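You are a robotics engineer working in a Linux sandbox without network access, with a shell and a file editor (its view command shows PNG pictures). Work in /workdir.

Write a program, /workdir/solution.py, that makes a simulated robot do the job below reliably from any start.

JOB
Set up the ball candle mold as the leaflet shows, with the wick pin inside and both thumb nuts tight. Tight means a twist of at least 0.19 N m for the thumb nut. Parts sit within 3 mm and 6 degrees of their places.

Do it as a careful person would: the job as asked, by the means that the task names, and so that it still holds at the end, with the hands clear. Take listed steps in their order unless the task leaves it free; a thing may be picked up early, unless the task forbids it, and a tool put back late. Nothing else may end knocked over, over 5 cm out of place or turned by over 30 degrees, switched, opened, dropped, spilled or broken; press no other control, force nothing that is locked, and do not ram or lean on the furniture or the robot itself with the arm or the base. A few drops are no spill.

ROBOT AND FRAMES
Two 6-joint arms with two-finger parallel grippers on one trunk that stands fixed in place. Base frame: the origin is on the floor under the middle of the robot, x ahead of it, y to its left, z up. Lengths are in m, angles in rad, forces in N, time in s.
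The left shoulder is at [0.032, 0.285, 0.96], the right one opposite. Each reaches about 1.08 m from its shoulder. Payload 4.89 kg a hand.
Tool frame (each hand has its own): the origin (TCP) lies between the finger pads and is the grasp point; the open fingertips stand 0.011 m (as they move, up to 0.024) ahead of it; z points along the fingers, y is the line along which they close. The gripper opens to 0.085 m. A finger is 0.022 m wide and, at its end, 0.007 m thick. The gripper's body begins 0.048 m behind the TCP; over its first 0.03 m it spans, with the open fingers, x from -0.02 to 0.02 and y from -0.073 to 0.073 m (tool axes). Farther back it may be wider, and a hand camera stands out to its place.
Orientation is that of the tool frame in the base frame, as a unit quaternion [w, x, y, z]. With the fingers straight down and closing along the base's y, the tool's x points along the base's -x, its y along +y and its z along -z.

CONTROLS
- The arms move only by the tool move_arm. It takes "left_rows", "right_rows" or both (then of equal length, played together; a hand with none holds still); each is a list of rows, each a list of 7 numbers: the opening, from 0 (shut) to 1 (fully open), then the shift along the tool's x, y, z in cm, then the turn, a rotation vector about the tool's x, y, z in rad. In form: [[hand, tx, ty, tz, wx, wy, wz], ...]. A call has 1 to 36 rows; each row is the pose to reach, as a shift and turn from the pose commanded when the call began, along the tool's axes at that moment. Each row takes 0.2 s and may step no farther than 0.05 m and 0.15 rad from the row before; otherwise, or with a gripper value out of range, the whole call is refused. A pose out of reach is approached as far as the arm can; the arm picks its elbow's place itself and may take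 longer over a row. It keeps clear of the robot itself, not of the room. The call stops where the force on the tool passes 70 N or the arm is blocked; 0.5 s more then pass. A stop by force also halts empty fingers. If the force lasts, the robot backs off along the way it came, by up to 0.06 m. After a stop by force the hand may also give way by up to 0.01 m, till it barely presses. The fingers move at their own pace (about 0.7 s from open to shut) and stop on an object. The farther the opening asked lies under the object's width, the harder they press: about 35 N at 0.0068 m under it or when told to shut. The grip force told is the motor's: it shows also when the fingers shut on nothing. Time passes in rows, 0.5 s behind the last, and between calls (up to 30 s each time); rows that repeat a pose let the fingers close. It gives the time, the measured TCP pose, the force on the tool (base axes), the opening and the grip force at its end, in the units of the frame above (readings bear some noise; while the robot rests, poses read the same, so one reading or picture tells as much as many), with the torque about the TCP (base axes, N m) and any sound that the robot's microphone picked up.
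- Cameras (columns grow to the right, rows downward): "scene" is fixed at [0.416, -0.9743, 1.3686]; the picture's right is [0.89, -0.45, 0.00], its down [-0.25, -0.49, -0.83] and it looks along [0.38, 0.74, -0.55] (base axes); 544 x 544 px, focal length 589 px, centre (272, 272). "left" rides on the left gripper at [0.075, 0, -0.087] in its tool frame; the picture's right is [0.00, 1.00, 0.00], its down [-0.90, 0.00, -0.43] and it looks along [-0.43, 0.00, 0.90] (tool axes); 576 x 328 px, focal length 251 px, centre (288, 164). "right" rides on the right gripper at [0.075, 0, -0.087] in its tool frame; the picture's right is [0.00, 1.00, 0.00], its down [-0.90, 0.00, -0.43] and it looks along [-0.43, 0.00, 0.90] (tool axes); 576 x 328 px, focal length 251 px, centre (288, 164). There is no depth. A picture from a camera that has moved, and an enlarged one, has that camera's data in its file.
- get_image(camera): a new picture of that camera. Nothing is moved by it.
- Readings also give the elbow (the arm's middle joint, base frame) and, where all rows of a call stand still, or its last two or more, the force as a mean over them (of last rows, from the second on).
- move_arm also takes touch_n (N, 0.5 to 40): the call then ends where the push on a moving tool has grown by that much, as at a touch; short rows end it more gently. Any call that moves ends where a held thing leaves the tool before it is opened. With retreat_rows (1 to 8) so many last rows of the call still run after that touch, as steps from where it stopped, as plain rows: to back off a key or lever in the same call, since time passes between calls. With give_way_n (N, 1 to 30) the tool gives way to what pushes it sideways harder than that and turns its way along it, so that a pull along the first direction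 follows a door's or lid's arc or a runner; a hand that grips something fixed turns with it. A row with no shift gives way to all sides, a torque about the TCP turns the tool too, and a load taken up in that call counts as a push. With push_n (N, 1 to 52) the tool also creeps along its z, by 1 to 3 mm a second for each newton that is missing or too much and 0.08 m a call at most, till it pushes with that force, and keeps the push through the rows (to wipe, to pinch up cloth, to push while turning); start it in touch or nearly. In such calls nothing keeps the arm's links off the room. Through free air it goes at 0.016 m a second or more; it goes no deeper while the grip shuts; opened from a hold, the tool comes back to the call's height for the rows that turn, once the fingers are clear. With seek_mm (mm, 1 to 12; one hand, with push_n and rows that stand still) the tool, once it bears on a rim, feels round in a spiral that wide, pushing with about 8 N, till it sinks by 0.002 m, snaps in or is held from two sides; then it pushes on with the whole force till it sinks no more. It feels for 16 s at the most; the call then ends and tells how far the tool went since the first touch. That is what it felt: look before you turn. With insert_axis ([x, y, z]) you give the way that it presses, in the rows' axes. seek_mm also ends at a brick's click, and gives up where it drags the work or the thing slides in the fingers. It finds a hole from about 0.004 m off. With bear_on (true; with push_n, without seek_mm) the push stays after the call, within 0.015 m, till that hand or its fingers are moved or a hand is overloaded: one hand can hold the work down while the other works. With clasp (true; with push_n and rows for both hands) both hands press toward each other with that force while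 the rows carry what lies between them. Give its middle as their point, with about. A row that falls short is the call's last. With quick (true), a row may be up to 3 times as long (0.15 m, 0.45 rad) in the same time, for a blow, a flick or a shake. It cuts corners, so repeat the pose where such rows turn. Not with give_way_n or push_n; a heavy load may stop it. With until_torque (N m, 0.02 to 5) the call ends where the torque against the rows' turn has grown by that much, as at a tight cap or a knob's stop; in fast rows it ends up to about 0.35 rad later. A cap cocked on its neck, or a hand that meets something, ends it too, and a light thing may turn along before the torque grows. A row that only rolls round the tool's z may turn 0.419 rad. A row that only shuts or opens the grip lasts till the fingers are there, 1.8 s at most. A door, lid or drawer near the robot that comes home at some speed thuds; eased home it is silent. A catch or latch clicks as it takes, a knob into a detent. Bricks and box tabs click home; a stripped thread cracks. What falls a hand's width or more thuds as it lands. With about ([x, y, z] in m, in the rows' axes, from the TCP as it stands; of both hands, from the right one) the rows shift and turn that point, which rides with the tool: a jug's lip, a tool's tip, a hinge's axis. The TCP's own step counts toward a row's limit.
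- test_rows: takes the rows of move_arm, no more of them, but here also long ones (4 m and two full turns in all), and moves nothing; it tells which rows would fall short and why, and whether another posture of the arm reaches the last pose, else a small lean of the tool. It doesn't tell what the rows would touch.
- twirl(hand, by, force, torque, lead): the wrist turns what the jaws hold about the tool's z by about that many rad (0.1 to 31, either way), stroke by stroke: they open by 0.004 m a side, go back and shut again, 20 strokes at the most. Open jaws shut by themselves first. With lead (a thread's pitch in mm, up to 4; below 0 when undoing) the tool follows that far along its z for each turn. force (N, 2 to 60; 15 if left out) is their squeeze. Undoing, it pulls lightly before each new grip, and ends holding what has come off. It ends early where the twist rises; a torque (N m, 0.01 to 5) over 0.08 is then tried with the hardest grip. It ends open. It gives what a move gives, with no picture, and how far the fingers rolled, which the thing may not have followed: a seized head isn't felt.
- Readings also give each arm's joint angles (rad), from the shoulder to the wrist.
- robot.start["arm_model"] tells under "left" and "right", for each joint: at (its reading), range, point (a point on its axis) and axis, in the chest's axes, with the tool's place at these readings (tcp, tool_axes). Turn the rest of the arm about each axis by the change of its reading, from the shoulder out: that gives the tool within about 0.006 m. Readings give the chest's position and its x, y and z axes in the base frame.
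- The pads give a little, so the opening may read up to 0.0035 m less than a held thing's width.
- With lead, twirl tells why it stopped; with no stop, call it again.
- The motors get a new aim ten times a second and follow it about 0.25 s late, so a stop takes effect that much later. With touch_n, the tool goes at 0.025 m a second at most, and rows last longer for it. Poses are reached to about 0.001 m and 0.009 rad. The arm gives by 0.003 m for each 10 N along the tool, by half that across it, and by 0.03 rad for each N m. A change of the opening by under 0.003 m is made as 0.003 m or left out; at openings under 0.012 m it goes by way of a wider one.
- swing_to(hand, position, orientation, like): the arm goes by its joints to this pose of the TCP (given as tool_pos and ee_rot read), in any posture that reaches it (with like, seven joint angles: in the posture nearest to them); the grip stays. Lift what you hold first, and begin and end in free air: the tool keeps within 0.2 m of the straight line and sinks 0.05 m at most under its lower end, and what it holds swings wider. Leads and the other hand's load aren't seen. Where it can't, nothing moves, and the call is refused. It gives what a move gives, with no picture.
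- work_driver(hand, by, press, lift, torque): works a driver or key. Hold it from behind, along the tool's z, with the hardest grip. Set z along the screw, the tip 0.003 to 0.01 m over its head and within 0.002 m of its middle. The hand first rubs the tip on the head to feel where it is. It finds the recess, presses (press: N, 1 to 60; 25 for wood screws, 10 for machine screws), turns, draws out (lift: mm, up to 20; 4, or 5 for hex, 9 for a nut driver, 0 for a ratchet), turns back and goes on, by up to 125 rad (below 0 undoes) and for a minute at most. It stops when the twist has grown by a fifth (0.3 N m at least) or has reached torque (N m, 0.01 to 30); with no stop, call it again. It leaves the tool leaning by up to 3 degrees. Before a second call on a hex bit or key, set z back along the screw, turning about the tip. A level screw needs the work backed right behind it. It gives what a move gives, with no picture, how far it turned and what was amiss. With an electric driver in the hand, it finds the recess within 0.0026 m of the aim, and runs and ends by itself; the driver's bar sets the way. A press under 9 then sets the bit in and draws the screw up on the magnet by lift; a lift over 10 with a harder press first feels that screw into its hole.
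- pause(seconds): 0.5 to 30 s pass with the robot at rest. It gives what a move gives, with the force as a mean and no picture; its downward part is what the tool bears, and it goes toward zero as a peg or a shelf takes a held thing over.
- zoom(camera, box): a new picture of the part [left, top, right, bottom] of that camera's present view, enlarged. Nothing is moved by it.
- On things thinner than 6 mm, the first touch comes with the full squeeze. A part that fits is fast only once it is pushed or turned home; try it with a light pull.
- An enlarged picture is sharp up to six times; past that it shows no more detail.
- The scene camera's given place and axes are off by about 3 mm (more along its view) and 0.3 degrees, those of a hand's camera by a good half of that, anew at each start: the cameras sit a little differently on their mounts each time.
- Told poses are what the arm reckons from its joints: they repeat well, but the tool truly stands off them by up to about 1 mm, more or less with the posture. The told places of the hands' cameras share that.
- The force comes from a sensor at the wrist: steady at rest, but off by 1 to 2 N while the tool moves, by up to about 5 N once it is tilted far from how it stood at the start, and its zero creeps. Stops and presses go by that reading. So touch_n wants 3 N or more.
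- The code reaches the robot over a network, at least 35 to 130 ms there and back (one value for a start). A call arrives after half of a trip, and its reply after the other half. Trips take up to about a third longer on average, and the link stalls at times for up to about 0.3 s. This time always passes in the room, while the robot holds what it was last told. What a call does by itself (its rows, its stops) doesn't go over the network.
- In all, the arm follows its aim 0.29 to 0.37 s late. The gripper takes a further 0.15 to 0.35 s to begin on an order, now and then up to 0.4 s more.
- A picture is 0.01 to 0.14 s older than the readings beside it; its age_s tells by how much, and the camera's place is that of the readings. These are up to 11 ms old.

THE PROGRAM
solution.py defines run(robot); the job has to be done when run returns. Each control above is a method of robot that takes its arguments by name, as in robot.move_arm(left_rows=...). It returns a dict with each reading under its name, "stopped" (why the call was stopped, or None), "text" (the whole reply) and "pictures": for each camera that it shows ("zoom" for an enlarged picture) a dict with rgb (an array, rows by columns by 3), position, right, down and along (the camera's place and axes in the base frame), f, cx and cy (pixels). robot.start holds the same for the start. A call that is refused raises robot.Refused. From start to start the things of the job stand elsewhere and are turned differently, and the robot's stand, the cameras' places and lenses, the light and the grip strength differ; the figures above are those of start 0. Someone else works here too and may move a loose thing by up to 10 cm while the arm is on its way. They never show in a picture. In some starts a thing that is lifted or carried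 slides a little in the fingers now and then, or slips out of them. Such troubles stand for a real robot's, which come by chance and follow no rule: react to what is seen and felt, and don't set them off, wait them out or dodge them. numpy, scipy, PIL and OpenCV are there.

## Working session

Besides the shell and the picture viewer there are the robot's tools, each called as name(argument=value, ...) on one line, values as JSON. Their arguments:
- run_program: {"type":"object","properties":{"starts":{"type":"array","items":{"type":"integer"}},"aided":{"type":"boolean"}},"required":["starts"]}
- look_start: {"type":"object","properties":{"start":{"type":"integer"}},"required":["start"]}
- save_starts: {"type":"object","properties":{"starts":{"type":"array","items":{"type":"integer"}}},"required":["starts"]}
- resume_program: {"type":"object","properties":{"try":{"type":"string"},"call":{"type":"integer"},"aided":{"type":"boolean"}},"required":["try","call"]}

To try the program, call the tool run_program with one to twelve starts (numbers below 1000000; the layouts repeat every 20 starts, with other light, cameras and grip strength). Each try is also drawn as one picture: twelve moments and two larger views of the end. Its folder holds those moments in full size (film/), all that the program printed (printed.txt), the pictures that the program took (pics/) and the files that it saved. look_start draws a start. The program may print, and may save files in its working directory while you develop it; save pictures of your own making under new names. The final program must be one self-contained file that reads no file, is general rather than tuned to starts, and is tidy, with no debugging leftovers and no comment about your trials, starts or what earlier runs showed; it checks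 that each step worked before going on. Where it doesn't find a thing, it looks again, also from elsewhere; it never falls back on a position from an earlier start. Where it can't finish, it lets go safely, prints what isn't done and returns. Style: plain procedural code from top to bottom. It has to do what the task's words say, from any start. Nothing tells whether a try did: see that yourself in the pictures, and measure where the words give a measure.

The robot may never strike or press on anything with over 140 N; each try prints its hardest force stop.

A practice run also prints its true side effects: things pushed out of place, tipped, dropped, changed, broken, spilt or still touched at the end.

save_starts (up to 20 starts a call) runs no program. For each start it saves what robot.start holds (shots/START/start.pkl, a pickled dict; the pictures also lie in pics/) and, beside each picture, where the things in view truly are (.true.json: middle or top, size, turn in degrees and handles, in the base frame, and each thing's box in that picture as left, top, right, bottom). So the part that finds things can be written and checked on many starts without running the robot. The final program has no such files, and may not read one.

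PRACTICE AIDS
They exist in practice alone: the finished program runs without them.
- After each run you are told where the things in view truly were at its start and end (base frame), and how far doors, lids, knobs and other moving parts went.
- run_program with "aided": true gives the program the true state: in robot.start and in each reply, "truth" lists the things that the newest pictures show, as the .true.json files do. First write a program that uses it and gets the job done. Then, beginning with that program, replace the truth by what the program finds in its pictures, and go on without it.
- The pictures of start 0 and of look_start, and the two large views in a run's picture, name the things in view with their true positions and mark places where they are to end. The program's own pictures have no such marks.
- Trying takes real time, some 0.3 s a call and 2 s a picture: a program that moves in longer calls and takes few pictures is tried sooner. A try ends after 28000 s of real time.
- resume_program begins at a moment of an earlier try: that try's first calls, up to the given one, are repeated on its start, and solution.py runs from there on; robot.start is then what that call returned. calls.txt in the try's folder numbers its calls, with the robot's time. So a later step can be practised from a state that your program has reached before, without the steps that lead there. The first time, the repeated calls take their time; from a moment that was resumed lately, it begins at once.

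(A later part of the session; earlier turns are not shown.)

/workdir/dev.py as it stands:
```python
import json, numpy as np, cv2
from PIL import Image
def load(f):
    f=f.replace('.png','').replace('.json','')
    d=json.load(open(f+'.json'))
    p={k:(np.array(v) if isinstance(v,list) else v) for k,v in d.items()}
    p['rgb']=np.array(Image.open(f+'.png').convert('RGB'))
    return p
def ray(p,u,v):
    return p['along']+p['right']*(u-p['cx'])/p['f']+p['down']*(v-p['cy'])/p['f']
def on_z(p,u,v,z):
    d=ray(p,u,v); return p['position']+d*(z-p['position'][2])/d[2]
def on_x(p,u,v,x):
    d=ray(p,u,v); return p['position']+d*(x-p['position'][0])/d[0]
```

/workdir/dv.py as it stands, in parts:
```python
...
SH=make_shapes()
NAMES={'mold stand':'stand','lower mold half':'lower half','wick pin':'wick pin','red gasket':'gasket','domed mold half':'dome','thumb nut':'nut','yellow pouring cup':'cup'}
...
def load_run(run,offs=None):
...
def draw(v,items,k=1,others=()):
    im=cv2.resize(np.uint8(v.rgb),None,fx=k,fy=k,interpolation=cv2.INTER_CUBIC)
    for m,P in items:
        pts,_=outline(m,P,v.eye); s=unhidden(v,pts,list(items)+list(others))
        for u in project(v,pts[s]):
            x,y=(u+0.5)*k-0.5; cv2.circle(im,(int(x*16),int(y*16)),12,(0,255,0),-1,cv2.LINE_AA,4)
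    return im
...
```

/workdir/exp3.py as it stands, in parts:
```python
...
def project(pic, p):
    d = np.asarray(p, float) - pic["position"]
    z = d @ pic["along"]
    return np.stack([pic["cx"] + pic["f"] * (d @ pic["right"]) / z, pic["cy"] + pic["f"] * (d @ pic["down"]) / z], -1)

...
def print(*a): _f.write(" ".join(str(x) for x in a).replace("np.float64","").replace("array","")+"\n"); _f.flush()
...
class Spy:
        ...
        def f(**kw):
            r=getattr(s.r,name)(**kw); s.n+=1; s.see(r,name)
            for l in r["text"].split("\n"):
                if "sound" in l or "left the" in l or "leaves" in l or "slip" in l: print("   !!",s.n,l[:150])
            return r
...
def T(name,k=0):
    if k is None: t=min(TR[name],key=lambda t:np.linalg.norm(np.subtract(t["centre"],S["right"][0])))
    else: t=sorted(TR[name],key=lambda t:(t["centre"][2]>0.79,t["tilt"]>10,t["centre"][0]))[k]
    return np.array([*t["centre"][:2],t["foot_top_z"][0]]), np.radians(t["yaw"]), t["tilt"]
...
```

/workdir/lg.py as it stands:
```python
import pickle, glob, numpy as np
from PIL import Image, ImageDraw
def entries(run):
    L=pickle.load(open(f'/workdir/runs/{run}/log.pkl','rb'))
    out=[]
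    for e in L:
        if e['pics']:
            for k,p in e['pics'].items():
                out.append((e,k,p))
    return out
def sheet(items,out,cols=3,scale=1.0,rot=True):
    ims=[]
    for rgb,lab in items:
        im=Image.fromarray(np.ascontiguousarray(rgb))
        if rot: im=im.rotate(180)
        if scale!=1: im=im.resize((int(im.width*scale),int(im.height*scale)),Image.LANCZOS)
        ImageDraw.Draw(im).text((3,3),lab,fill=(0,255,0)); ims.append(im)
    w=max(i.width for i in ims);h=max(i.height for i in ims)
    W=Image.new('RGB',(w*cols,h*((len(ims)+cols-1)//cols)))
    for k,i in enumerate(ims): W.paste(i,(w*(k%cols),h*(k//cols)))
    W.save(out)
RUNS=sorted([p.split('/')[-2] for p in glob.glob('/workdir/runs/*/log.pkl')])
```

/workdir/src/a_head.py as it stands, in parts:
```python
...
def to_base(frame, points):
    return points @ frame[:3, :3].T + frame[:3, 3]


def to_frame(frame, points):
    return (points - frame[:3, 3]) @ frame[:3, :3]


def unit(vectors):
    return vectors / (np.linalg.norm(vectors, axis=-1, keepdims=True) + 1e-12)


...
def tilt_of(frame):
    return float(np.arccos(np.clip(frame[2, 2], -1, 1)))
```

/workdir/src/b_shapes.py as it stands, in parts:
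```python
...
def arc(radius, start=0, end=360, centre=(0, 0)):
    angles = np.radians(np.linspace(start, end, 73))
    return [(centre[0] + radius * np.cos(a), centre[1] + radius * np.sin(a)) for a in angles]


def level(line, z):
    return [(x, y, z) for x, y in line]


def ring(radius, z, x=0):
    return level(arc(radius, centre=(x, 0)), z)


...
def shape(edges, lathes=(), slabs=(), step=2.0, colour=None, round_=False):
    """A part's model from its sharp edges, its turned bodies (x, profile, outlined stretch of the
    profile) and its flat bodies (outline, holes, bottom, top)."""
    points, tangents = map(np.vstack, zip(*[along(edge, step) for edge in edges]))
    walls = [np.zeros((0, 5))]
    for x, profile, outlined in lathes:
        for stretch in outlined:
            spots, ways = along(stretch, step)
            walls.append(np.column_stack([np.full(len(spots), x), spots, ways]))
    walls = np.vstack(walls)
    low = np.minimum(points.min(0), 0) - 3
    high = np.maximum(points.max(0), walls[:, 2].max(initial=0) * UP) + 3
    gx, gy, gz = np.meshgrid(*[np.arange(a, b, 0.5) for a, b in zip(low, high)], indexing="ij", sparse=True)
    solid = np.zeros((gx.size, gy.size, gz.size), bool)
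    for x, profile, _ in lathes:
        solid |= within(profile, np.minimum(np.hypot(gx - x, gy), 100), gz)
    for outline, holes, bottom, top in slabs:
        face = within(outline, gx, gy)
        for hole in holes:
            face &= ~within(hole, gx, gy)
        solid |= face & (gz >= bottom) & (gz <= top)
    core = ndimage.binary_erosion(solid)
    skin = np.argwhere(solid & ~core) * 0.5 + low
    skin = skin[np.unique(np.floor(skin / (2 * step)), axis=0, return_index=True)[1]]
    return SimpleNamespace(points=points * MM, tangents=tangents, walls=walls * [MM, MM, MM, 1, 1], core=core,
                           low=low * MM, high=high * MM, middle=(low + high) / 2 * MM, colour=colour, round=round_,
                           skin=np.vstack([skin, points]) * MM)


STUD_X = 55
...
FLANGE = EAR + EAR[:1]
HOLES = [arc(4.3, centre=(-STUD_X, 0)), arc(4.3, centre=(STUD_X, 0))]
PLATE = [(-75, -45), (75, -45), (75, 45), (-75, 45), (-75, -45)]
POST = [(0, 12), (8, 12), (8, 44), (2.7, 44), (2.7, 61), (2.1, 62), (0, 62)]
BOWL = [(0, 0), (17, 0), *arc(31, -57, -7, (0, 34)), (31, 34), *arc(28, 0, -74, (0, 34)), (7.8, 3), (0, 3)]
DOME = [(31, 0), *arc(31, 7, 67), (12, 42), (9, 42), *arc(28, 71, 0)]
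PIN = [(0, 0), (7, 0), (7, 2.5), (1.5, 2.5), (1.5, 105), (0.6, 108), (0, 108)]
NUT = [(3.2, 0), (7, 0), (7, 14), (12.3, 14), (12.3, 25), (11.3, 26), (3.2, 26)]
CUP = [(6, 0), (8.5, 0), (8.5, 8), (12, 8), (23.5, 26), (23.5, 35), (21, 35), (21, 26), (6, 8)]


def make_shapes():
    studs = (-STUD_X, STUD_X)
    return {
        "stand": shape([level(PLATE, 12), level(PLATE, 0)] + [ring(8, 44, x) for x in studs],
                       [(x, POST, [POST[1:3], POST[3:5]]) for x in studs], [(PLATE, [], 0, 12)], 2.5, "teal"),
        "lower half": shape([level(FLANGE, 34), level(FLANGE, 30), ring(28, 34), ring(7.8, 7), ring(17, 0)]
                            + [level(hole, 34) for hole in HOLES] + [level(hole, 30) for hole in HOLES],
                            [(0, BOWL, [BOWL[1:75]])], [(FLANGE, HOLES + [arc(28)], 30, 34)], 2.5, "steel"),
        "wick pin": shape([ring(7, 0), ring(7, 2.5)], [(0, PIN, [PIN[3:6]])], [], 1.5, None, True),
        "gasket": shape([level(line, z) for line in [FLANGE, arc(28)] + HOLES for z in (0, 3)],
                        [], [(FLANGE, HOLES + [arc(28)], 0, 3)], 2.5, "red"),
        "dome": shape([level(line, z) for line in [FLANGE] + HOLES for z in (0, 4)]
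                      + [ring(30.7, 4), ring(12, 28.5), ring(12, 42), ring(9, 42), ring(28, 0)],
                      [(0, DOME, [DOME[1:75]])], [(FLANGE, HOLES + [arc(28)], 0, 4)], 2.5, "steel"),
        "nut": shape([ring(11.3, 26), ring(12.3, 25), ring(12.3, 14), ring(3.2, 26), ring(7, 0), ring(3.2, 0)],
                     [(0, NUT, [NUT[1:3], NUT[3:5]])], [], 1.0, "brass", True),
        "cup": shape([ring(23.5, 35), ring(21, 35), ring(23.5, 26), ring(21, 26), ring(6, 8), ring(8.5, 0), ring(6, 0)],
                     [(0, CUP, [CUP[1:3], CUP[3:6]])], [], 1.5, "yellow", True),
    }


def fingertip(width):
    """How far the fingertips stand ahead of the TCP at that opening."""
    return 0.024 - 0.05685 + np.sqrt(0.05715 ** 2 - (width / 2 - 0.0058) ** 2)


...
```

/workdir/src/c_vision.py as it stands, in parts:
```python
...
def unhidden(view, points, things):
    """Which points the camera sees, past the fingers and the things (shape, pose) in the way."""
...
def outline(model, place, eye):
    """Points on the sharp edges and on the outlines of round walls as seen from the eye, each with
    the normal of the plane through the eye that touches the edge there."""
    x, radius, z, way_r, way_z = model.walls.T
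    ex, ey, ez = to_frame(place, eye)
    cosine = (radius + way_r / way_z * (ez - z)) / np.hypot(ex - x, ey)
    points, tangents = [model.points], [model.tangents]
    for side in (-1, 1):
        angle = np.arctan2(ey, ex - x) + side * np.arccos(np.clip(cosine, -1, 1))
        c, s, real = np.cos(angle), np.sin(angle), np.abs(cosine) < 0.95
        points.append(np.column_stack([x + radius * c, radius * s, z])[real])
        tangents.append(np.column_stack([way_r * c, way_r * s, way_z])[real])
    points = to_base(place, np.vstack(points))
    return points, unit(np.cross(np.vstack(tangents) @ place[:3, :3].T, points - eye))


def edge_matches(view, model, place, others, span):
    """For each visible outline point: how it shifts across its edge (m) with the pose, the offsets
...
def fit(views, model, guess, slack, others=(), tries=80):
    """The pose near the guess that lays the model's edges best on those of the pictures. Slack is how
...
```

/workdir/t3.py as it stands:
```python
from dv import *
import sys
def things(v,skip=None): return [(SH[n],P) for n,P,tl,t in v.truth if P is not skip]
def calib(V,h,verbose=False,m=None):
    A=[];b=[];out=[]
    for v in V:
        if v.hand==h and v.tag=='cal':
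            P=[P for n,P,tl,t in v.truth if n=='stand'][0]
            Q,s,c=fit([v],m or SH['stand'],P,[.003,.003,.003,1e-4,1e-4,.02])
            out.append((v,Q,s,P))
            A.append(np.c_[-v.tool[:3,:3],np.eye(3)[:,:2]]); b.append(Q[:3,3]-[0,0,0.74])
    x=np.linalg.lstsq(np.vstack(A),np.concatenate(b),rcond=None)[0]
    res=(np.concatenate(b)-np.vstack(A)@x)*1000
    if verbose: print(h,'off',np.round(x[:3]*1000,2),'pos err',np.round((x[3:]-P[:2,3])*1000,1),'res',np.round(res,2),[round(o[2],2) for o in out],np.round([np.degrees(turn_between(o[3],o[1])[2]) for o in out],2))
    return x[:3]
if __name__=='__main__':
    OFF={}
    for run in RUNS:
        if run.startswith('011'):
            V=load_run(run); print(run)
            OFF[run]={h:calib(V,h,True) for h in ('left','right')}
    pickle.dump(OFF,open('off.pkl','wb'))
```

```bash
cd /workdir && cat > t4.py <<'EOF'
# linear refinement of edge-group offsets
import dv
from dv import *
import sys
log=[]
_along=dv.along
def al(line,step):
    r=_along(line,step); log.append((np.array(line,float),len(r[0]))); return r
_shape=dv.shape
def sh(edges,lathes=(),*a,**k):
    log.clear(); m=_shape(edges,lathes,*a,**k)
    m.gid=np.concatenate([[i]*n for i,(l,n) in enumerate(log) if l.shape[1]==3]); 
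    m.wid=np.concatenate([[]]+[[i]*n for i,(l,n) in enumerate(log) if l.shape[1]==2]).astype(int); m.lines=[l for l,n in log]
    return m
dv.along=al; dv.shape=sh
S2=dv.make_shapes()
OFF=pickle.load(open('off.pkl','rb'))
want=sys.argv[1:]
acc={n:[] for n in want}
for run in RUNS:
    V=load_run(run)
    for v in V:
        if not (v.tag.startswith(('close','hover','cal','stand','carry','pre'))): continue
        for n,P,tl,t in v.truth:
            if n not in want or tl>1: continue
            m=S2[n]
            if v.f/np.linalg.norm(P[:3,3]-v.eye)<(3500 if n=='nut' else 1500): continue
            oth=[(SH[k],Q) for k,Q,_,_ in v.truth if Q is not P]
            Q,s,c=fit([v],m,P,[.002,.002,.002,1e-3,1e-3,.01],oth,tries=20)
            if s<0.4 or c<0.3*len(m.points): continue
            pts,nr=outline(m,Q,v.eye)
            x,radius,z,wr,wz=m.walls.T; ex,ey,ez=to_frame(Q,v.eye)
            real=np.abs((radius+wr/wz*(ez-z))/np.hypot(ex-x,ey))<0.95
            g=np.r_[m.gid,m.wid[real],m.wid[real]]
            loc=to_frame(Q,pts); nl=nr@Q[:3,:3]
            out=np.cross(m.tangents,UP); k=len(out); cx=np.r_[x[real],x[real]]
            out=np.vstack([out,unit((loc[k:]-np.c_[cx,0*cx,0*cx])*[1,1,0])])
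            seen=unhidden(v,pts,[(m,Q)]+oth)
            J,o,st,px=edge_matches(v,m,Q,oth,0.001)
            if len(J)!=seen.sum(): continue
            g,loc,nl,out=g[seen],loc[seen],nl[seen],out[seen]
            G=len(m.lines); D=np.zeros((len(J),2*G+1)); ii=np.arange(len(J))
            D[ii,2*g]=(out*nl).sum(1); D[ii,2*g+1]=nl[:,2]*(g<=m.gid.max())
            stud=np.hypot(np.abs(loc[:,0])-0.055,loc[:,1])<0.0095
            D[:,-1]=stud*np.sign(loc[:,0])*nl[:,0]
            acc[n].append((J,D,o,st,g,(Q-P)[2,3]))
for n in want:
    m=S2[n]; G=len(m.lines); d=np.zeros(2*G+1); ps=[np.zeros(6) for _ in acc[n]]
    pri=np.array([.003,.003,.0015,1e-3,1e-3,.02])
    for it in range(25):
        sg=0.0006 if it<8 else 0.0004
        H=np.eye(len(d))/0.001**2; b=np.zeros(len(d)); keep=[]; hit=np.zeros(G); cnt=np.zeros(G)
        for (J,D,o,st,g,dz),p in zip(acc[n],ps):
            r=o-(J@p+D@d)[:,None]; L=st*np.exp(-.5*(r/sg)**2); w=0.1*L.sum(1)/(L.sum(1)+.3)/sg**2; tg=(L*o).sum(1)/(L.sum(1)+1e-9)
            A=(J.T*w)@J+np.diag(pri**-2); B=(J.T*w)@D; a=(w*tg)@J; a[2]-=dz/pri[2]**2
            H+=(D.T*w)@D-B.T@np.linalg.solve(A,B); b+=(w*tg)@D-B.T@np.linalg.solve(A,a); keep.append((A,B,a))
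            np.add.at(hit,g,L.max(1)); np.add.at(cnt,g,1)
        d=np.linalg.solve(H,b); ps=[np.linalg.solve(A,a-B@d) for A,B,a in keep]
    sd=np.sqrt(np.diag(np.linalg.inv(H)))
    print(n,len(ps),'views; stud dx %.2f'%(d[-1]*1000),'mean dz %.2f'%(1000*np.mean([p[2]+a[5] for p,a in zip(ps,acc[n])])))
    for i,l in enumerate(m.lines):
        if cnt[i]>20: print('   ',np.round(l[0],1),'dr %.2f(%.2f) dz %.2f(%.2f) hit %.2f n %d'%(d[2*i]*1e3,sd[2*i]*1e3,d[2*i+1]*1e3,sd[2*i+1]*1e3,hit[i]/cnt[i],cnt[i]))
EOF
time python3 t4.py stand "lower half" gasket dome nut cup "wick pin"
```

```text
stand 138 views; stud dx -0.18 mean dz 0.10
    [-75. -45.  12.] dr -0.62(0.04) dz 1.98(0.20) hit 0.84 n 21471
    [-75. -45.   0.] dr -0.67(0.08) dz 3.29(0.26) hit 0.59 n 9094
    [-47.   0.  44.] dr -0.00(0.06) dz 0.56(0.22) hit 0.72 n 941
    [63.  0. 44.] dr -0.04(0.06) dz 0.58(0.22) hit 0.80 n 994
    [ 8. 12.] dr -0.18(0.04) dz 0.00(1.00) hit 0.42 n 2265
    [ 2.7 44. ] dr 0.12(0.06) dz 0.00(1.00) hit 0.30 n 1588
    [ 8. 12.] dr -0.18(0.04) dz 0.00(1.00) hit 0.53 n 2336
    [ 2.7 44. ] dr -0.22(0.05) dz 0.00(1.00) hit 0.38 n 1540
lower half 106 views; stud dx 0.11 mean dz -0.03
    [37.7 10.1 34. ] dr 0.08(0.03) dz -0.28(0.17) hit 0.72 n 13437
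    [37.7 10.1 30. ] dr -0.14(0.06) dz 0.53(0.18) hit 0.56 n 5979
    [28.  0. 34.] dr 0.25(0.03) dz -0.16(0.17) hit 0.75 n 6787
    [7.8 0.  7. ] dr -0.05(0.05) dz -0.49(0.20) hit 0.65 n 1721
    [17.  0.  0.] dr -0.07(0.50) dz -0.26(0.70) hit 0.57 n 408
    [-50.7   0.   34. ] dr -0.44(0.06) dz -0.48(0.21) hit 0.62 n 928
    [59.3  0.  34. ] dr -0.60(0.06) dz -0.46(0.19) hit 0.64 n 984
    [-50.7   0.   30. ] dr 0.87(0.36) dz -0.37(0.49) hit 0.30 n 385
    [59.3  0.  30. ] dr -0.25(0.43) dz 0.47(0.38) hit 0.37 n 297
gasket 68 views; stud dx -0.11 mean dz 0.09
    [37.7 10.1  0. ] dr 0.02(0.06) dz 1.70(0.24) hit 0.73 n 3873
    [37.7 10.1  3. ] dr 0.16(0.04) dz -0.70(0.22) hit 0.74 n 7769
    [28.  0.  0.] dr 0.31(0.06) dz 1.44(0.25) hit 0.73 n 2364
    [28.  0.  3.] dr 0.22(0.04) dz -1.06(0.23) hit 0.76 n 3471
    [-50.7   0.    0. ] dr -0.58(0.28) dz 0.73(0.67) hit 0.32 n 188
    [-50.7   0.    3. ] dr -0.73(0.10) dz -0.35(0.33) hit 0.61 n 375
    [59.3  0.   0. ] dr 0.55(0.52) dz 0.98(0.68) hit 0.28 n 294
    [59.3  0.   3. ] dr -0.81(0.08) dz 0.01(0.27) hit 0.71 n 594
dome 88 views; stud dx 0.17 mean dz -0.12
    [37.7 10.1  0. ] dr -0.11(0.06) dz 2.78(0.19) hit 0.55 n 5227
    [37.7 10.1  4. ] dr 0.01(0.03) dz -0.56(0.15) hit 0.72 n 10490
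    [-50.7   0.    0. ] dr -0.39(0.25) dz 2.45(0.46) hit 0.33 n 390
    [-50.7   0.    4. ] dr -0.49(0.06) dz -0.80(0.20) hit 0.65 n 825
    [59.3  0.   0. ] dr 0.61(0.47) dz 1.46(0.57) hit 0.39 n 323
    [59.3  0.   4. ] dr -0.61(0.07) dz -0.86(0.19) hit 0.71 n 773
    [30.7  0.   4. ] dr 0.01(0.05) dz -0.03(0.19) hit 0.61 n 3526
    [12.   0.  28.5] dr 0.47(0.10) dz -0.12(0.24) hit 0.64 n 1199
    [12.  0. 42.] dr 0.09(0.04) dz -0.06(0.15) hit 0.64 n 2199
    [ 9.  0. 42.] dr -0.30(0.04) dz -0.97(0.15) hit 0.81 n 1810
    [28.  0.  0.] dr -0.61(0.59) dz -0.28(0.79) hit 0.33 n 256
    [30.8  3.8] dr -0.04(0.05) dz 0.00(1.00) hit 0.52 n 1601
nut 76 views; stud dx 0.00 mean dz 0.10
    [11.3  0.  26. ] dr 0.38(0.04) dz 0.46(0.32) hit 0.77 n 4771
    [12.3  0.  25. ] dr -0.59(0.04) dz 1.37(0.33) hit 0.71 n 5072
    [12.3  0.  14. ] dr 0.12(0.06) dz 0.99(0.37) hit 0.63 n 2777
    [ 3.2  0.  26. ] dr 0.02(0.04) dz 0.34(0.33) hit 0.97 n 1343
    [7. 0. 0.] dr -0.00(0.11) dz 0.21(0.42) hit 0.78 n 1094
    [7. 0.] dr -0.15(0.15) dz 0.00(1.00) hit 0.68 n 106
    [12.3 14. ] dr 0.18(0.05) dz 0.00(1.00) hit 0.81 n 1250
cup 49 views; stud dx 0.00 mean dz 0.66
    [23.5  0.  35. ] dr 0.60(0.05) dz -0.06(0.14) hit 0.80 n 4411
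    [21.  0. 35.] dr 0.85(0.05) dz -0.03(0.14) hit 0.90 n 4104
    [23.5  0.  26. ] dr 0.34(0.09) dz -0.28(0.20) hit 0.88 n 1920
    [21.  0. 26.] dr 0.92(0.10) dz 0.68(0.19) hit 0.75 n 2164
    [6. 0. 8.] dr -0.05(0.08) dz 0.97(0.23) hit 0.76 n 583
    [8.5 0.  0. ] dr -0.38(0.33) dz 0.51(0.52) hit 0.56 n 400
    [6. 0. 0.] dr 0.10(0.20) dz 0.16(0.47) hit 0.56 n 225
    [12.  8.] dr 0.25(0.09) dz 0.00(1.00) hit 0.70 n 1086
wick pin 118 views; stud dx 0.00 mean dz 0.04
    [7. 0. 0.] dr -0.09(0.07) dz 1.16(0.43) hit 0.71 n 1112
    [7.  0.  2.5] dr 0.62(0.04) dz 0.07(0.40) hit 0.67 n 1949
    [1.5 2.5] dr -0.09(0.02) dz 0.00(1.00) hit 0.59 n 12254
real	0m46.926s
user	0m46.588s
sys	0m0.419s
```

```bash
cd /workdir && python3 - <<'EOF'
s=open('src/b_shapes.py').read()
s=s.replace("HOLES = [arc(4.3, centre=(-STUD_X, 0)), arc(4.3, centre=(STUD_X, 0))]","HOLES = [arc(3.8, centre=(-STUD_X, 0)), arc(3.8, centre=(STUD_X, 0))]")
s=s.replace("CUP = [(6, 0), (8.5, 0), (8.5, 8), (12, 8), (23.5, 26), (23.5, 35), (21, 35), (21, 26), (6, 8)]","CUP = [(6, 0), (8.3, 0), (8.3, 8), (12.2, 8), (24, 26), (24, 35), (21.8, 35), (21.8, 26), (6, 8)]")
s=s.replace("ring(23.5, 35), ring(21, 35), ring(23.5, 26), ring(21, 26), ring(6, 8), ring(8.5, 0)","ring(24, 35), ring(21.8, 35), ring(24, 26), ring(21.8, 26), ring(6, 8), ring(8.3, 0)")
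open('src/b_shapes.py','w').write(s)
EOF
cat > t5.py <<'EOF'
from dv import *
import sys
OFF=pickle.load(open('off.pkl','rb'))
run=sys.argv[1]; V=load_run(run,OFF[run]); items=[]
for name in sys.argv[2:]:
    vs=[v for v in V if v.tag.startswith('close') and NAMES[v.tag[6:]]==name][-2:]
    P=min([P for n,P,_,_ in vs[0].truth if n==name],key=lambda P:P[0,3])
    Q,s,c=fit(vs,SH[name],P,[.002,.002,.002,1e-3,1e-3,.01])
    print(name,np.round((Q-P)[:3,3]*1000,2),s,c)
    for v in vs:
        im=draw(v,[(SH[name],Q)],2.6); u=np.int32(project(v,to_base(Q,SH[name].middle))*2.6)
        im=np.pad(im,((300,300),(450,450),(0,0)))[u[1]+20:u[1]+580,u[0]:u[0]+900]
        items.append((im,name))
sheet(items,'pics/a.png',2)
EOF
python3 t5.py 011_start19 stand "lower half" dome
```

```text
stand [0.72 0.35 0.09] 0.5978947691272869 751
lower half [-0.22 -0.13 -0.64] 0.6238040724321738 654
dome [ 0.48 -0.26 -0.89] 0.6737853362064467 717
```

View /workdir/pics/a.png

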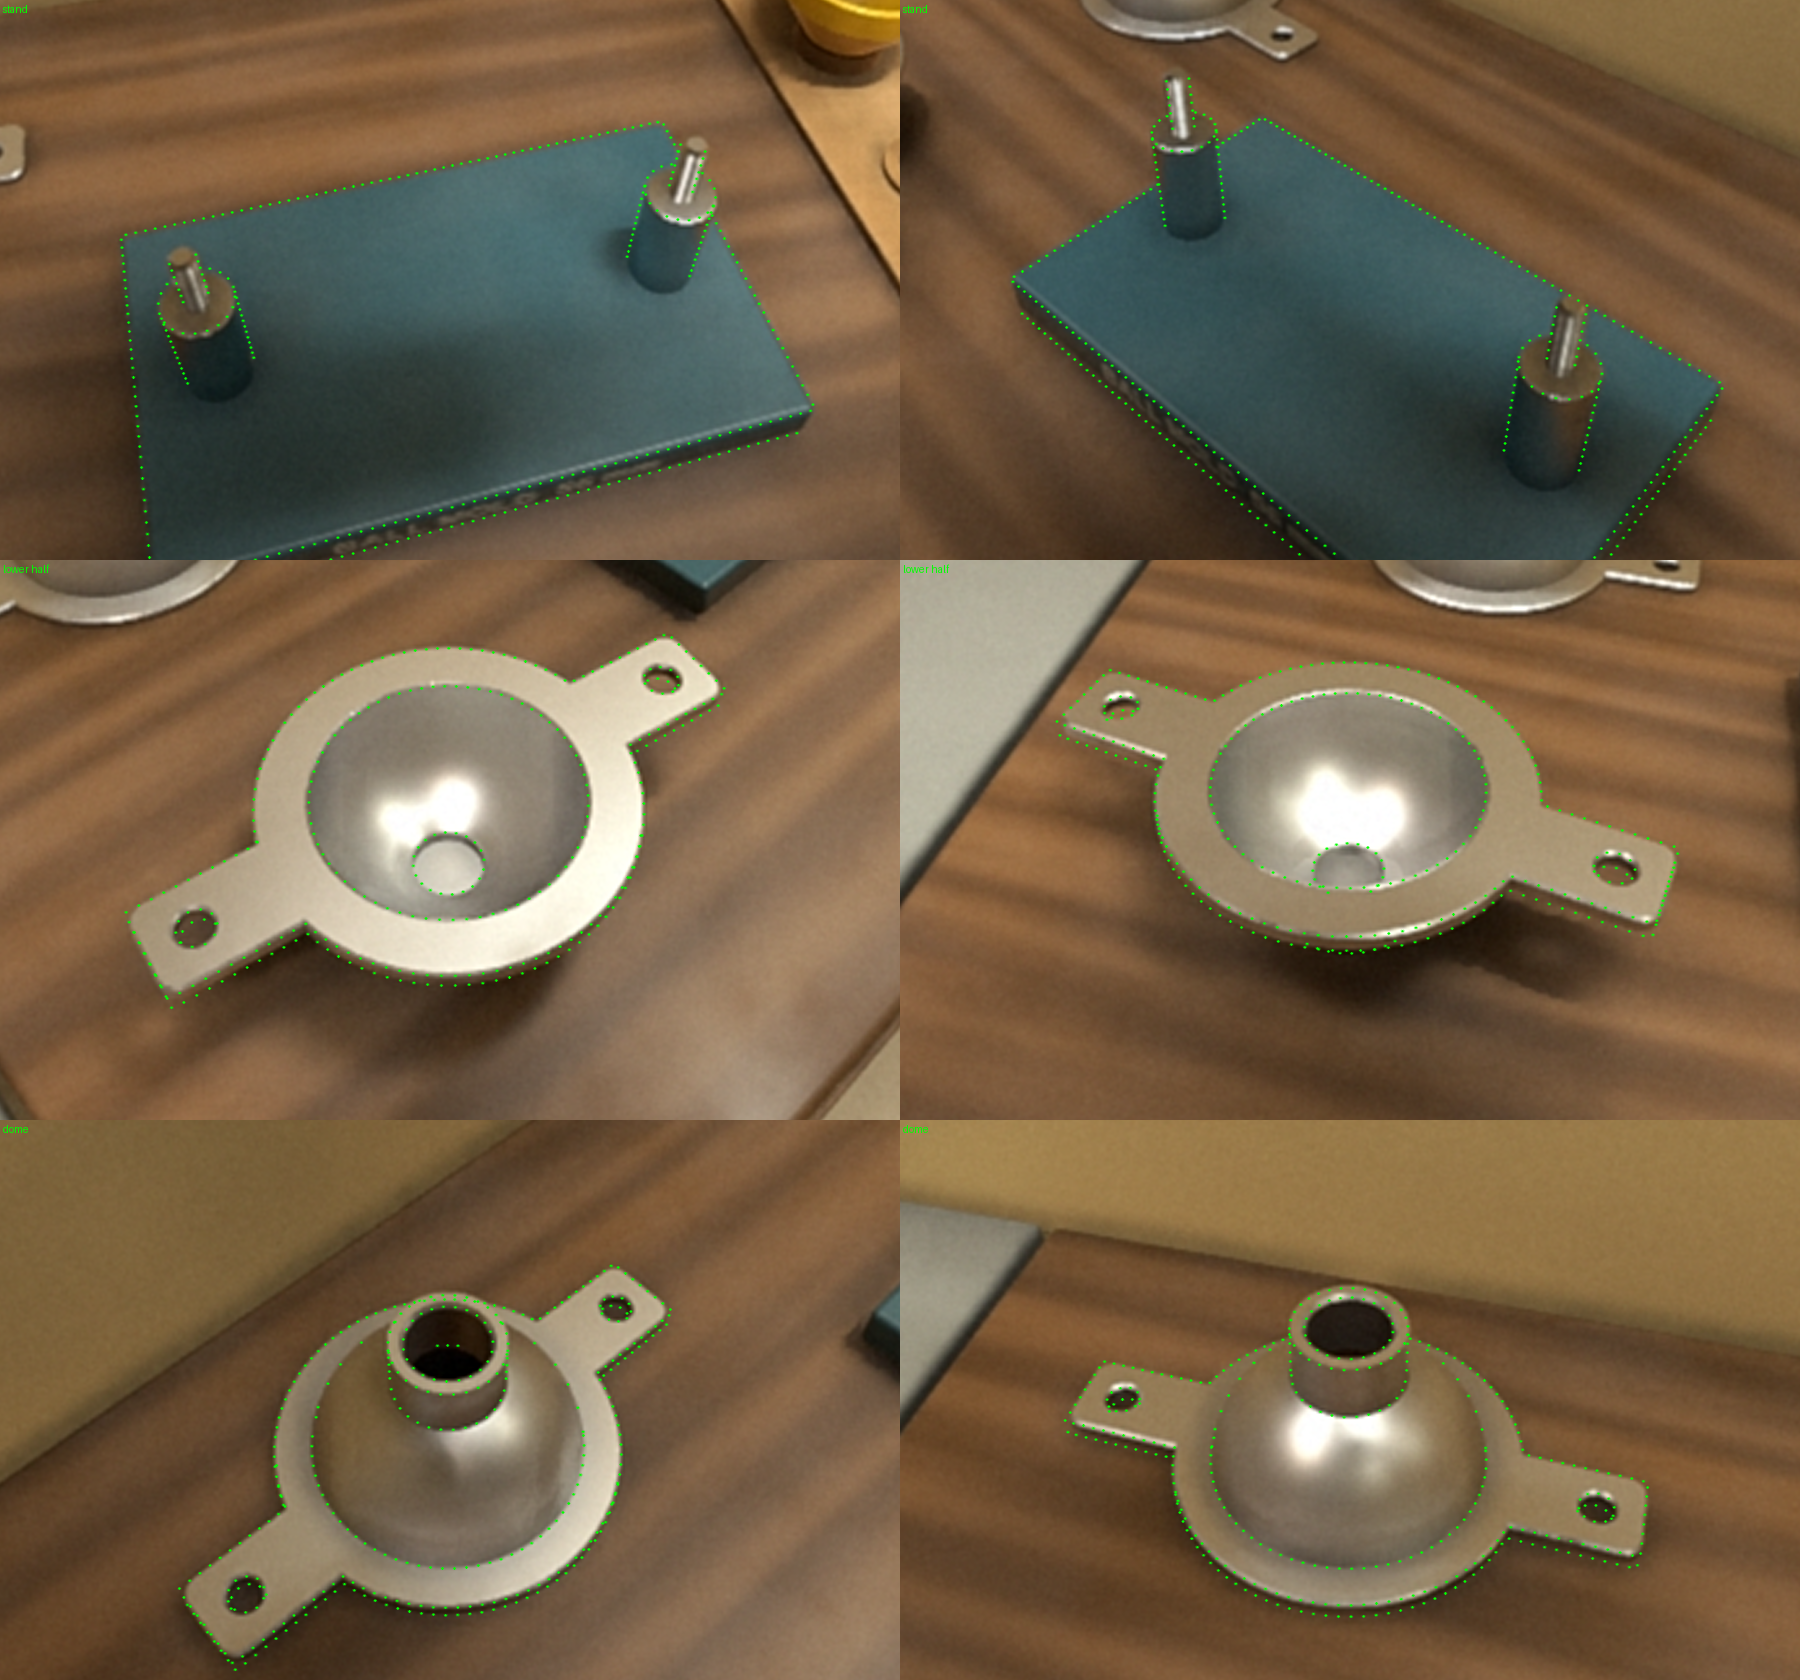

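```bash
cd /workdir && python3 - <<'EOF'
s=open('src/b_shapes.py').read()
a=s.index('def make_shapes'); b=s.index('def fingertip')
s=s[:a]+'''def make_shapes():
    studs = (-STUD_X, STUD_X)
    stand = shape([level(PLATE, 10.8), level(PLATE, 1.2)] + [ring(7.9, 43.8, x) for x in studs],
                  [(x, POST, [POST[1:3], POST[3:5]]) for x in studs], [(PLATE, [], 1, 11)], 2.5, "teal")
    stand.blunt = np.isclose(stand.points[:, 2], 10.8 * MM)
    return {
        "stand": stand,
        "lower half": shape([level(line, z) for line in [FLANGE] + HOLES for z in (30.5, 33.7)]
                            + [ring(28.2, 33.8), ring(7.8, 6.6), ring(17, 0)],
                            [(0, BOWL, [BOWL[1:75]])], [(FLANGE, HOLES + [arc(28)], 30, 34)], 2.5, "steel"),
        "wick pin": shape([ring(7, 0.3), ring(7, 2.5)], [(0, PIN, [PIN[3:6]])], [], 1.5, None, True),
        "gasket": shape([level(line, z) for line in [FLANGE, arc(28.1)] + HOLES for z in (0.5, 2.7)],
                        [], [(FLANGE, HOLES + [arc(28)], 0, 3)], 2.5, "red"),
        "dome": shape([level(line, z) for line in [FLANGE] + HOLES for z in (0.6, 3.7)]
                      + [ring(30.7, 4), ring(12, 28.5), ring(12, 41.9), ring(8.8, 41.6), ring(28, 0)],
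                      [(0, DOME, [DOME[1:75]])], [(FLANGE, HOLES + [arc(28)], 0, 4)], 2.5, "steel"),
        "nut": shape([ring(11.5, 26), ring(12.3, 14.5), ring(3.2, 26), ring(7, 0), ring(3.2, 0)],
                     [(0, NUT, [NUT[1:3], NUT[3:5]])], [], 1.0, "brass", True),
        "cup": shape([ring(24, 35), ring(21.8, 35), ring(24, 26), ring(21.8, 26.5), ring(6, 8.7), ring(8.3, 0), ring(6, 0)],
                     [(0, CUP, [CUP[1:3], CUP[3:6]])], [], 1.5, "yellow", True),
    }


'''+s[b:]
s=s.replace("skin=np.vstack([skin, points]) * MM)","skin=np.vstack([skin, points]) * MM, blunt=np.zeros(len(points), bool))")
s=s.replace("(12.3, 14), (12.3, 25), (11.3, 26)","(12.4, 14), (12.4, 25), (11.5, 26)")
open('src/b_shapes.py','w').write(s)
s=open('src/c_vision.py').read()
s=s.replace("""    points, tangents = [model.points], [model.tangents]
""","""    sharp = ~model.blunt | (np.cross(model.tangents, model.points - [ex, ey, ez])[:, 2] < 0)
    points, tangents = [model.points[sharp]], [model.tangents[sharp]]
""")
open('src/c_vision.py','w').write(s)
EOF
python3 t3.py; cat > t6.py <<'EOF'
from dv import *
OFF=pickle.load(open('off.pkl','rb'))
R={}
for run in OFF:
    V=load_run(run,OFF[run])
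    for h in ('left','right'):
      for name in SH:
        vs=[v for v in V if v.hand==h and v.tag.startswith('close') and NAMES[v.tag[6:]]==name]
        if not vs: continue
        P=min([P for n,P,_,_ in vs[0].truth if n==name],key=lambda P:P[0,3])
        oth=[(SH[k],Q) for k,Q,_,_ in vs[0].truth if Q is not P]
        J=fit(vs,SH[name],P,[.002,.002,.002,.03,.03,.02],oth)
        F=[fit([v],SH[name],P,[.002,.002,.002,1e-3,1e-3,.02],oth) for v in vs]
        G=[fit([v],SH[name],P,[.002,.002,1e-4,1e-3,1e-3,.02],oth) for v in vs]
        R.setdefault(name,[]).append(np.r_[(J[0]-P)[:3,3]*1e3,np.degrees(tilt_of(J[0])),J[1],[(f[0]-P)[2,3]*1e3 for f in F],(F[0][0]-F[1][0])[:2,3]*1e3,(G[0][0]-G[1][0])[:2,3]*1e3])
np.set_printoptions(precision=2,suppress=True,linewidth=150)
print('joint xyz, tilt, score | single z z | free diff xy | zfixed diff xy')
for n in R: print(n,'\n',np.mean(R[n],0),'\n',np.std(R[n],0))
EOF
python3 t6.py
```

```text
011_start15
left off [0.19 0.7  0.98] pos err [0.5 0.8] res [ 0.13 -0.08 -0.27 -0.28  0.02  0.05  0.15  0.05  0.22] [0.68, 0.63, 0.73] [-0.03  0.07 -0.08]
right off [ 1.54 -1.88 -0.15] pos err [ 0.4 -0.9] res [-0.14 -0.05 -0.06  0.19  0.19 -0.26 -0.05 -0.14  0.31] [0.6, 0.61, 0.74] [-0.11 -0.18 -0.1 ]
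011_start16
left off [ 1.41 -2.36  0.49] pos err [-0.1 -0.9] res [ 0.07 -0.15 -0.57 -0.23  0.19  0.32  0.16 -0.04  0.26] [0.59, 0.72, 0.71] [0.11 0.17 0.2 ]
right off [-0.47  0.36  1.99] pos err [0.9 0.1] res [ 0.13 -0.09 -0.2  -0.28  0.04  0.29  0.15  0.05 -0.09] [0.55, 0.74, 0.74] [0.28 0.35 0.36]
011_start17
left off [ 0.19  0.55 -0.09] pos err [0.6 1.6] res [ 0.14 -0.27 -0.39 -0.43  0.33  0.99  0.3  -0.06 -0.6 ] [0.69, 0.64, 0.61] [0.51 0.48 0.93]
right off [-0.8   0.12  0.85] pos err [0.9 0.7] res [ 0.17  0.04  0.24 -0.26 -0.2   0.49  0.08  0.16 -0.73] [0.62, 0.58, 0.59] [0.27 0.38 0.42]
011_start18
left off [ 2.78 -1.2  -2.8 ] pos err [-0.7  0.9] res [ 0.    0.03 -0.04  0.02 -0.05  0.09 -0.02  0.02 -0.05] [0.77, 0.66, 0.67] [-0.28 -0.35 -0.26]
right off [ 0.38  0.52 -1.58] pos err [1.2 0.1] res [ 0.09 -0.   -0.65 -0.15 -0.07  0.25  0.06  0.07  0.4 ] [0.7, 0.67, 0.69] [-0.15 -0.25 -0.1 ]
011_start19
left off [-0.73  0.37  1.96] pos err [ 0.8 -0.4] res [-0.06  0.02  0.1   0.11  0.02 -0.11 -0.05 -0.04  0.01] [0.64, 0.72, 0.59] [-0.56 -0.58 -0.49]
right off [1.57 1.1  0.01] pos err [0.5 0.6] res [-0.01 -0.01 -0.23  0.01  0.03  0.08  0.   -0.02  0.15] [0.62, 0.66, 0.63] [-0.2  -0.19 -0.19]
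011_start20
left off [ 1.59 -2.07  0.41] pos err [-0.6  1.6] res [-0.05  0.03  0.13  0.11 -0.02 -0.26 -0.06 -0.02  0.13] [0.57, 0.64, 0.58] [0.51 0.45 0.5 ]
right off [-0.71 -1.11  2.42] pos err [ 0.7 -0.2] res [-0.12 -0.02  0.19  0.18  0.13 -0.13 -0.06 -0.11 -0.06] [0.6, 0.69, 0.63] [0.12 0.03 0.13]
joint xyz, tilt, score | single z z | free diff xy | zfixed diff xy
stand 
 [ 0.5   0.33  0.75  0.29  0.58  0.    0.53 -0.3  -0.71 -0.71 -0.71] 
 [0.59 0.71 0.38 0.12 0.04 0.79 0.34 0.76 0.63 0.56 0.47]
lower half 
 [-0.1   0.59 -1.53  0.38  0.67 -1.29 -0.94  0.69  0.11  0.91  0.84] 
 [0.66 0.6  0.2  0.13 0.03 0.23 0.31 0.29 0.15 0.26 0.16]
dome 
 [ 0.03  0.55 -1.37  0.16  0.67 -1.69 -0.68  0.78  0.09  0.63  0.76] 
 [0.74 0.69 0.34 0.07 0.04 0.27 0.39 0.67 0.38 0.49 0.33]
wick pin 
 [ 0.49 -0.2   0.69  0.37  0.61  0.08  0.12 -0.37 -0.36 -0.29 -0.28] 
 [0.51 0.6  0.62 0.25 0.04 0.22 0.3  0.42 0.28 0.5  0.26]
gasket 
 [ 0.18 -0.3  -0.63  0.18  0.67 -0.67 -0.67 -0.4  -0.03 -0.3   0.45] 
 [0.28 0.53 0.49 0.09 0.03 0.53 0.4  0.22 0.2  0.18 0.37]
nut 
 [ 0.43 -0.23 -0.18  0.22  0.62  0.57 -0.07 -0.88  0.2  -0.48  0.16] 
 [0.52 0.58 0.37 0.1  0.03 0.44 0.27 0.19 0.22 0.16 0.29]
cup 
 [ 0.22 -0.35 -0.22  0.26  0.72 -0.51 -0.2  -0.35 -0.03 -0.53  0.16] 
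 [0.63 0.45 0.26 0.1  0.08 0.32 0.24 0.38 0.12 0.3  0.21]
```

```bash
cd /workdir && cat > t7.py <<'EOF'
import dv,sys
from dv import *
np.set_printoptions(precision=2,suppress=True,linewidth=170)
def meas(v,m,P,oth):
    Q,s,c=fit([v],m,P,[.002,.002,.002,1e-3,1e-3,.02],oth,tries=30)
    J,o,st,px=edge_matches(v,m,Q,oth,0.001)
    sg=np.hypot(0.00015,0.5*px)[:,None]; L=st*np.exp(-.5*(o/sg)**2); w=0.1*L.sum(1)/(L.sum(1)+.3)/sg[:,0]**2
    return Q,(J.T*w)@J,s,c
def skew(a): return np.array([[0,-a[2],a[1]],[a[2],0,-a[0]],[-a[1],a[0],0]])
D=[]
for run in RUNS:
    for v in load_run(run):
        if not v.tag.startswith(('close','hover','cal','stand','homeL','homeR')): continue
        for n,P,tl,t in v.truth:
            if tl>0: continue
            want=NAMES.get(v.tag.split(' ',1)[-1])
            if want and want!=n: continue
            if v.tag in('cal','stand0') and n!='stand': continue
            if v.tag.startswith('home') and n in('wick pin',): continue
            if v.tag.startswith('stand') and abs(P[1,3])>0.1: continue
            oth=[(SH[k],Q) for k,Q,_,_ in v.truth if Q is not P]
            Q,H,s,c=meas(v,SH[n],P,oth)
            if s>0.4 and c>60: D.append(dict(run=run,h=v.hand,tag=v.tag,n=n,P=P,Q=Q,H=H,T=v.tool,eye=v.eye))
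pickle.dump(D,open('D.pkl','wb'))
EOF
cat > t8.py <<'EOF'
from dv import *
np.set_printoptions(precision=2,suppress=True,linewidth=170)
D=pickle.load(open('D.pkl','rb'))
cams=sorted({(d['run'],d['h']) for d in D}); grp=sorted({(d['tag'].split()[0],d['n']) for d in D})
A=np.zeros((len(D),len(cams)+len(grp))); b=np.array([(d['Q']-d['P'])[2,3]*1e3 for d in D])
for i,d in enumerate(D): A[i,cams.index((d['run'],d['h']))]=1; A[i,len(cams)+grp.index((d['tag'].split()[0],d['n']))]=1
x=np.linalg.solve(A.T@A+np.diag([0.2]*len(cams)+[1e-6]*len(grp)),A.T@b); r=b-A@x
print('cam sd',x[:len(cams)].std())
for j,g in sorted(enumerate(grp),key=lambda a:a[1][::-1]):
    k=A[:,len(cams)+j]>0
    if k.sum()>5: print(g,k.sum(),'z bias %.2f sd %.2f'%(x[len(cams)+j],r[k].std()),'xy',np.mean([(d['Q']-d['P'])[:2,3]*1e3 for d,kk in zip(D,k) if kk],0))
EOF
python3 t7.py; python3 t8.py
```

```text
cam sd 1.0679840322939995
('close', 'cup') 12 z bias -0.19 sd 0.38 xy [ 0.37 -0.34]
('homeR', 'cup') 12 z bias 0.33 sd 0.54 xy [0.31 0.81]
('hover', 'cup') 9 z bias 0.45 sd 0.38 xy [-0.31  0.19]
('stand6', 'cup') 8 z bias 0.54 sd 0.44 xy [0.05 0.44]
('close', 'dome') 12 z bias -0.28 sd 0.67 xy [0.56 0.77]
('homeL', 'dome') 12 z bias 0.04 sd 0.70 xy [0.35 0.82]
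('hover', 'dome') 15 z bias -1.34 sd 0.24 xy [0.49 0.69]
('stand4', 'dome') 17 z bias 0.52 sd 0.48 xy [-0.61  0.24]
('stand5', 'dome') 8 z bias 0.65 sd 0.30 xy [-0.73  0.29]
('stand6', 'dome') 8 z bias 0.50 sd 0.32 xy [-0.65  0.29]
('close', 'gasket') 12 z bias -0.53 sd 0.38 xy [ 0.24 -0.16]
('homeR', 'gasket') 12 z bias 0.24 sd 0.51 xy [-0.07  1.25]
('hover', 'gasket') 16 z bias 0.45 sd 0.34 xy [-0.52  0.06]
('stand3', 'gasket') 13 z bias 0.91 sd 0.36 xy [-0.61  0.83]
('stand4', 'gasket') 18 z bias -0.16 sd 0.98 xy [-0.41  0.16]
('stand5', 'gasket') 9 z bias 0.17 sd 0.88 xy [-0.66  0.45]
('stand6', 'gasket') 8 z bias -0.14 sd 0.88 xy [0.06 0.5 ]
('close', 'lower half') 12 z bias -0.21 sd 0.37 xy [0.14 0.94]
('homeL', 'lower half') 12 z bias 0.08 sd 0.74 xy [0.04 0.66]
('hover', 'lower half') 15 z bias -0.70 sd 0.22 xy [0.04 0.47]
('stand1', 'lower half') 14 z bias 0.58 sd 0.55 xy [-0.05 -0.07]
('stand2', 'lower half') 14 z bias 0.53 sd 0.56 xy [-0.04 -0.  ]
('stand3', 'lower half') 13 z bias 2.16 sd 0.50 xy [-0.34  0.46]
('stand4', 'lower half') 18 z bias 0.07 sd 0.99 xy [-0.15  0.43]
('stand5', 'lower half') 7 z bias 0.58 sd 0.78 xy [-0.48  0.81]
('stand6', 'lower half') 6 z bias 0.28 sd 0.65 xy [-0.87  0.91]
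('close', 'nut') 22 z bias 0.19 sd 0.60 xy [ 0.19 -0.07]
('homeR', 'nut') 24 z bias -0.59 sd 0.61 xy [0.95 0.35]
('hover', 'nut') 44 z bias 0.92 sd 0.92 xy [-0.23  0.03]
('stand4', 'nut') 10 z bias -0.70 sd 0.43 xy [ 0.32 -0.09]
('stand5', 'nut') 17 z bias -0.93 sd 0.32 xy [0.51 0.69]
('stand6', 'nut') 17 z bias -0.94 sd 0.32 xy [0.54 0.64]
('cal', 'stand') 36 z bias 0.37 sd 0.80 xy [0.84 0.64]
('close', 'stand') 24 z bias 0.85 sd 0.66 xy [1.24 0.61]
('homeL', 'stand') 12 z bias 1.19 sd 0.63 xy [0.9  0.81]
('homeR', 'stand') 12 z bias 1.02 sd 0.57 xy [1.23 0.77]
('stand0', 'stand') 28 z bias 0.85 sd 0.75 xy [0.59 0.26]
('stand1', 'stand') 14 z bias 1.12 sd 0.59 xy [0.83 0.1 ]
('stand2', 'stand') 14 z bias 1.07 sd 0.65 xy [0.57 0.11]
('stand3', 'stand') 13 z bias 0.71 sd 0.27 xy [0.65 0.41]
('stand4', 'stand') 24 z bias 1.30 sd 0.55 xy [0.87 0.09]
('stand5', 'stand') 9 z bias 1.16 sd 0.41 xy [1.63 0.42]
('stand6', 'stand') 9 z bias 1.19 sd 0.41 xy [1.25 0.33]
('close', 'wick pin') 12 z bias -0.15 sd 0.73 xy [0.49 0.04]
('hover', 'wick pin') 14 z bias -0.59 sd 1.28 xy [0.08 0.14]
('stand2', 'wick pin') 13 z bias -0.06 sd 1.08 xy [0.63 0.34]
('stand3', 'wick pin') 12 z bias 0.55 sd 0.82 xy [0.58 0.26]
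```

```bash
cd /workdir && sed -i 's/level(PLATE, 10.8), level(PLATE, 1.2)/level(PLATE, 12.6), level(PLATE, 3.2)/; s/\[(PLATE, \[\], 1, 11)\]/[(PLATE, [], 3, 13)]/; s/10.8 \* MM/12.6 * MM/; s/POST = \[(0, 12), (8, 12)/POST = [(0, 13), (8, 13)/' src/b_shapes.py && python3 t7.py; python3 t8.py | grep "'stand')"; python3 t3.py; python3 t6.py
```

```text
('cal', 'stand') 36 z bias -1.18 sd 0.78 xy [0.77 0.63]
('close', 'stand') 24 z bias -0.74 sd 0.58 xy [1.08 0.64]
('homeL', 'stand') 12 z bias -0.08 sd 0.75 xy [0.59 0.79]
('homeR', 'stand') 12 z bias -0.33 sd 0.53 xy [0.85 0.78]
('stand0', 'stand') 28 z bias -0.72 sd 0.71 xy [0.47 0.25]
('stand1', 'stand') 14 z bias -0.56 sd 0.59 xy [0.75 0.09]
('stand2', 'stand') 14 z bias -0.59 sd 0.64 xy [0.71 0.07]
('stand3', 'stand') 13 z bias -0.96 sd 0.26 xy [0.56 0.42]
('stand4', 'stand') 24 z bias -0.37 sd 0.55 xy [0.93 0.11]
('stand5', 'stand') 9 z bias -0.48 sd 0.41 xy [1.51 0.4 ]
('stand6', 'stand') 9 z bias -0.45 sd 0.41 xy [1.54 0.41]
011_start15
left off [ 0.18  0.71 -0.69] pos err [0.5 0.8] res [ 0.13 -0.08 -0.21 -0.28  0.03  0.02  0.15  0.05  0.19] [0.7, 0.66, 0.75] [-0.03  0.08 -0.05]
right off [ 1.57 -1.93 -1.81] pos err [ 0.4 -1. ] res [-0.14 -0.05 -0.1   0.18  0.19 -0.23 -0.04 -0.14  0.33] [0.63, 0.62, 0.75] [-0.16 -0.17 -0.08]
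011_start16
left off [ 1.39 -2.35 -1.09] pos err [-0.2 -0.9] res [ 0.06 -0.15 -0.5  -0.22  0.19  0.25  0.15 -0.04  0.25] [0.62, 0.77, 0.74] [0.13 0.19 0.2 ]
right off [-0.52  0.43  0.45] pos err [0.8 0.2] res [ 0.12 -0.08 -0.1  -0.25  0.03  0.23  0.13  0.04 -0.13] [0.58, 0.78, 0.77] [0.31 0.35 0.36]
011_start17
left off [ 0.17  0.49 -1.72] pos err [0.5 1.5] res [ 0.13 -0.27 -0.37 -0.42  0.33  0.92  0.29 -0.06 -0.56] [0.71, 0.68, 0.64] [0.51 0.51 0.9 ]
right off [-0.81  0.14 -0.82] pos err [0.8 0.7] res [ 0.17  0.04  0.26 -0.25 -0.2   0.52  0.08  0.16 -0.78] [0.64, 0.6, 0.61] [0.28 0.43 0.45]
011_start18
left off [ 2.82 -1.22 -4.38] pos err [-0.7  0.9] res [ 0.    0.02 -0.02  0.01 -0.03  0.07 -0.02  0.01 -0.05] [0.78, 0.69, 0.7] [-0.29 -0.35 -0.25]
right off [ 0.39  0.54 -3.12] pos err [1.2 0.1] res [ 0.09 -0.   -0.61 -0.15 -0.07  0.25  0.06  0.07  0.36] [0.71, 0.68, 0.7] [-0.18 -0.23 -0.06]
011_start19
left off [-0.73  0.37  0.37] pos err [ 0.7 -0.4] res [-0.05  0.01  0.14  0.08  0.02 -0.12 -0.04 -0.03 -0.02] [0.66, 0.75, 0.62] [-0.55 -0.57 -0.47]
right off [ 1.55  1.12 -1.6 ] pos err [0.4 0.6] res [-0.01 -0.03 -0.18 -0.    0.05  0.08  0.01 -0.02  0.11] [0.64, 0.7, 0.65] [-0.18 -0.21 -0.17]
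011_start20
left off [ 1.55 -2.13 -1.23] pos err [-0.6  1.5] res [-0.04  0.03  0.11  0.08 -0.01 -0.26 -0.04 -0.01  0.15] [0.59, 0.66, 0.61] [0.49 0.47 0.5 ]
right off [-0.73 -1.09  0.79] pos err [ 0.7 -0.2] res [-0.11 -0.03  0.24  0.15  0.13 -0.11 -0.04 -0.1  -0.13] [0.63, 0.72, 0.66] [0.12 0.05 0.15]
joint xyz, tilt, score | single z z | free diff xy | zfixed diff xy
stand 
 [ 0.26  0.35  0.2   0.19  0.66 -0.11  0.23 -0.01 -0.14 -0.27 -0.05] 
 [0.62 0.76 0.28 0.11 0.04 0.8  0.32 0.8  0.59 0.59 0.36]
lower half 
 [-0.16  0.54 -0.46  0.69  0.65  0.17  0.42  1.01  0.49  0.72  0.33] 
 [0.54 0.59 0.32 0.16 0.04 0.24 0.33 0.28 0.13 0.25 0.11]
dome 
 [-0.04  0.55 -0.47  0.21  0.66 -0.26  0.63  1.1   0.47  0.53  0.44] 
 [0.74 0.68 0.33 0.09 0.04 0.3  0.4  0.66 0.38 0.48 0.34]
wick pin 
 [ 0.34 -0.17  0.62  0.26  0.61  0.3   0.35 -0.25 -0.43 -0.23 -0.57] 
 [0.51 0.61 0.48 0.19 0.04 0.26 0.37 0.46 0.38 0.41 0.36]
gasket 
 [ 0.1  -0.31  0.22  0.26  0.67  0.71  0.64 -0.26  0.43 -0.33 -0.03] 
 [0.29 0.54 0.47 0.08 0.02 0.51 0.4  0.21 0.21 0.2  0.35]
nut 
 [ 0.43 -0.24  0.63  0.21  0.65  1.74  1.   -0.75  0.46 -0.42 -0.43] 
 [0.52 0.59 0.36 0.1  0.02 0.41 0.25 0.18 0.22 0.13 0.29]
cup 
 [ 0.4  -0.33  0.62  0.4   0.76  0.96  1.18 -0.19  0.47 -0.39 -0.38] 
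 [0.61 0.46 0.25 0.14 0.07 0.31 0.26 0.35 0.13 0.28 0.2 ]
```

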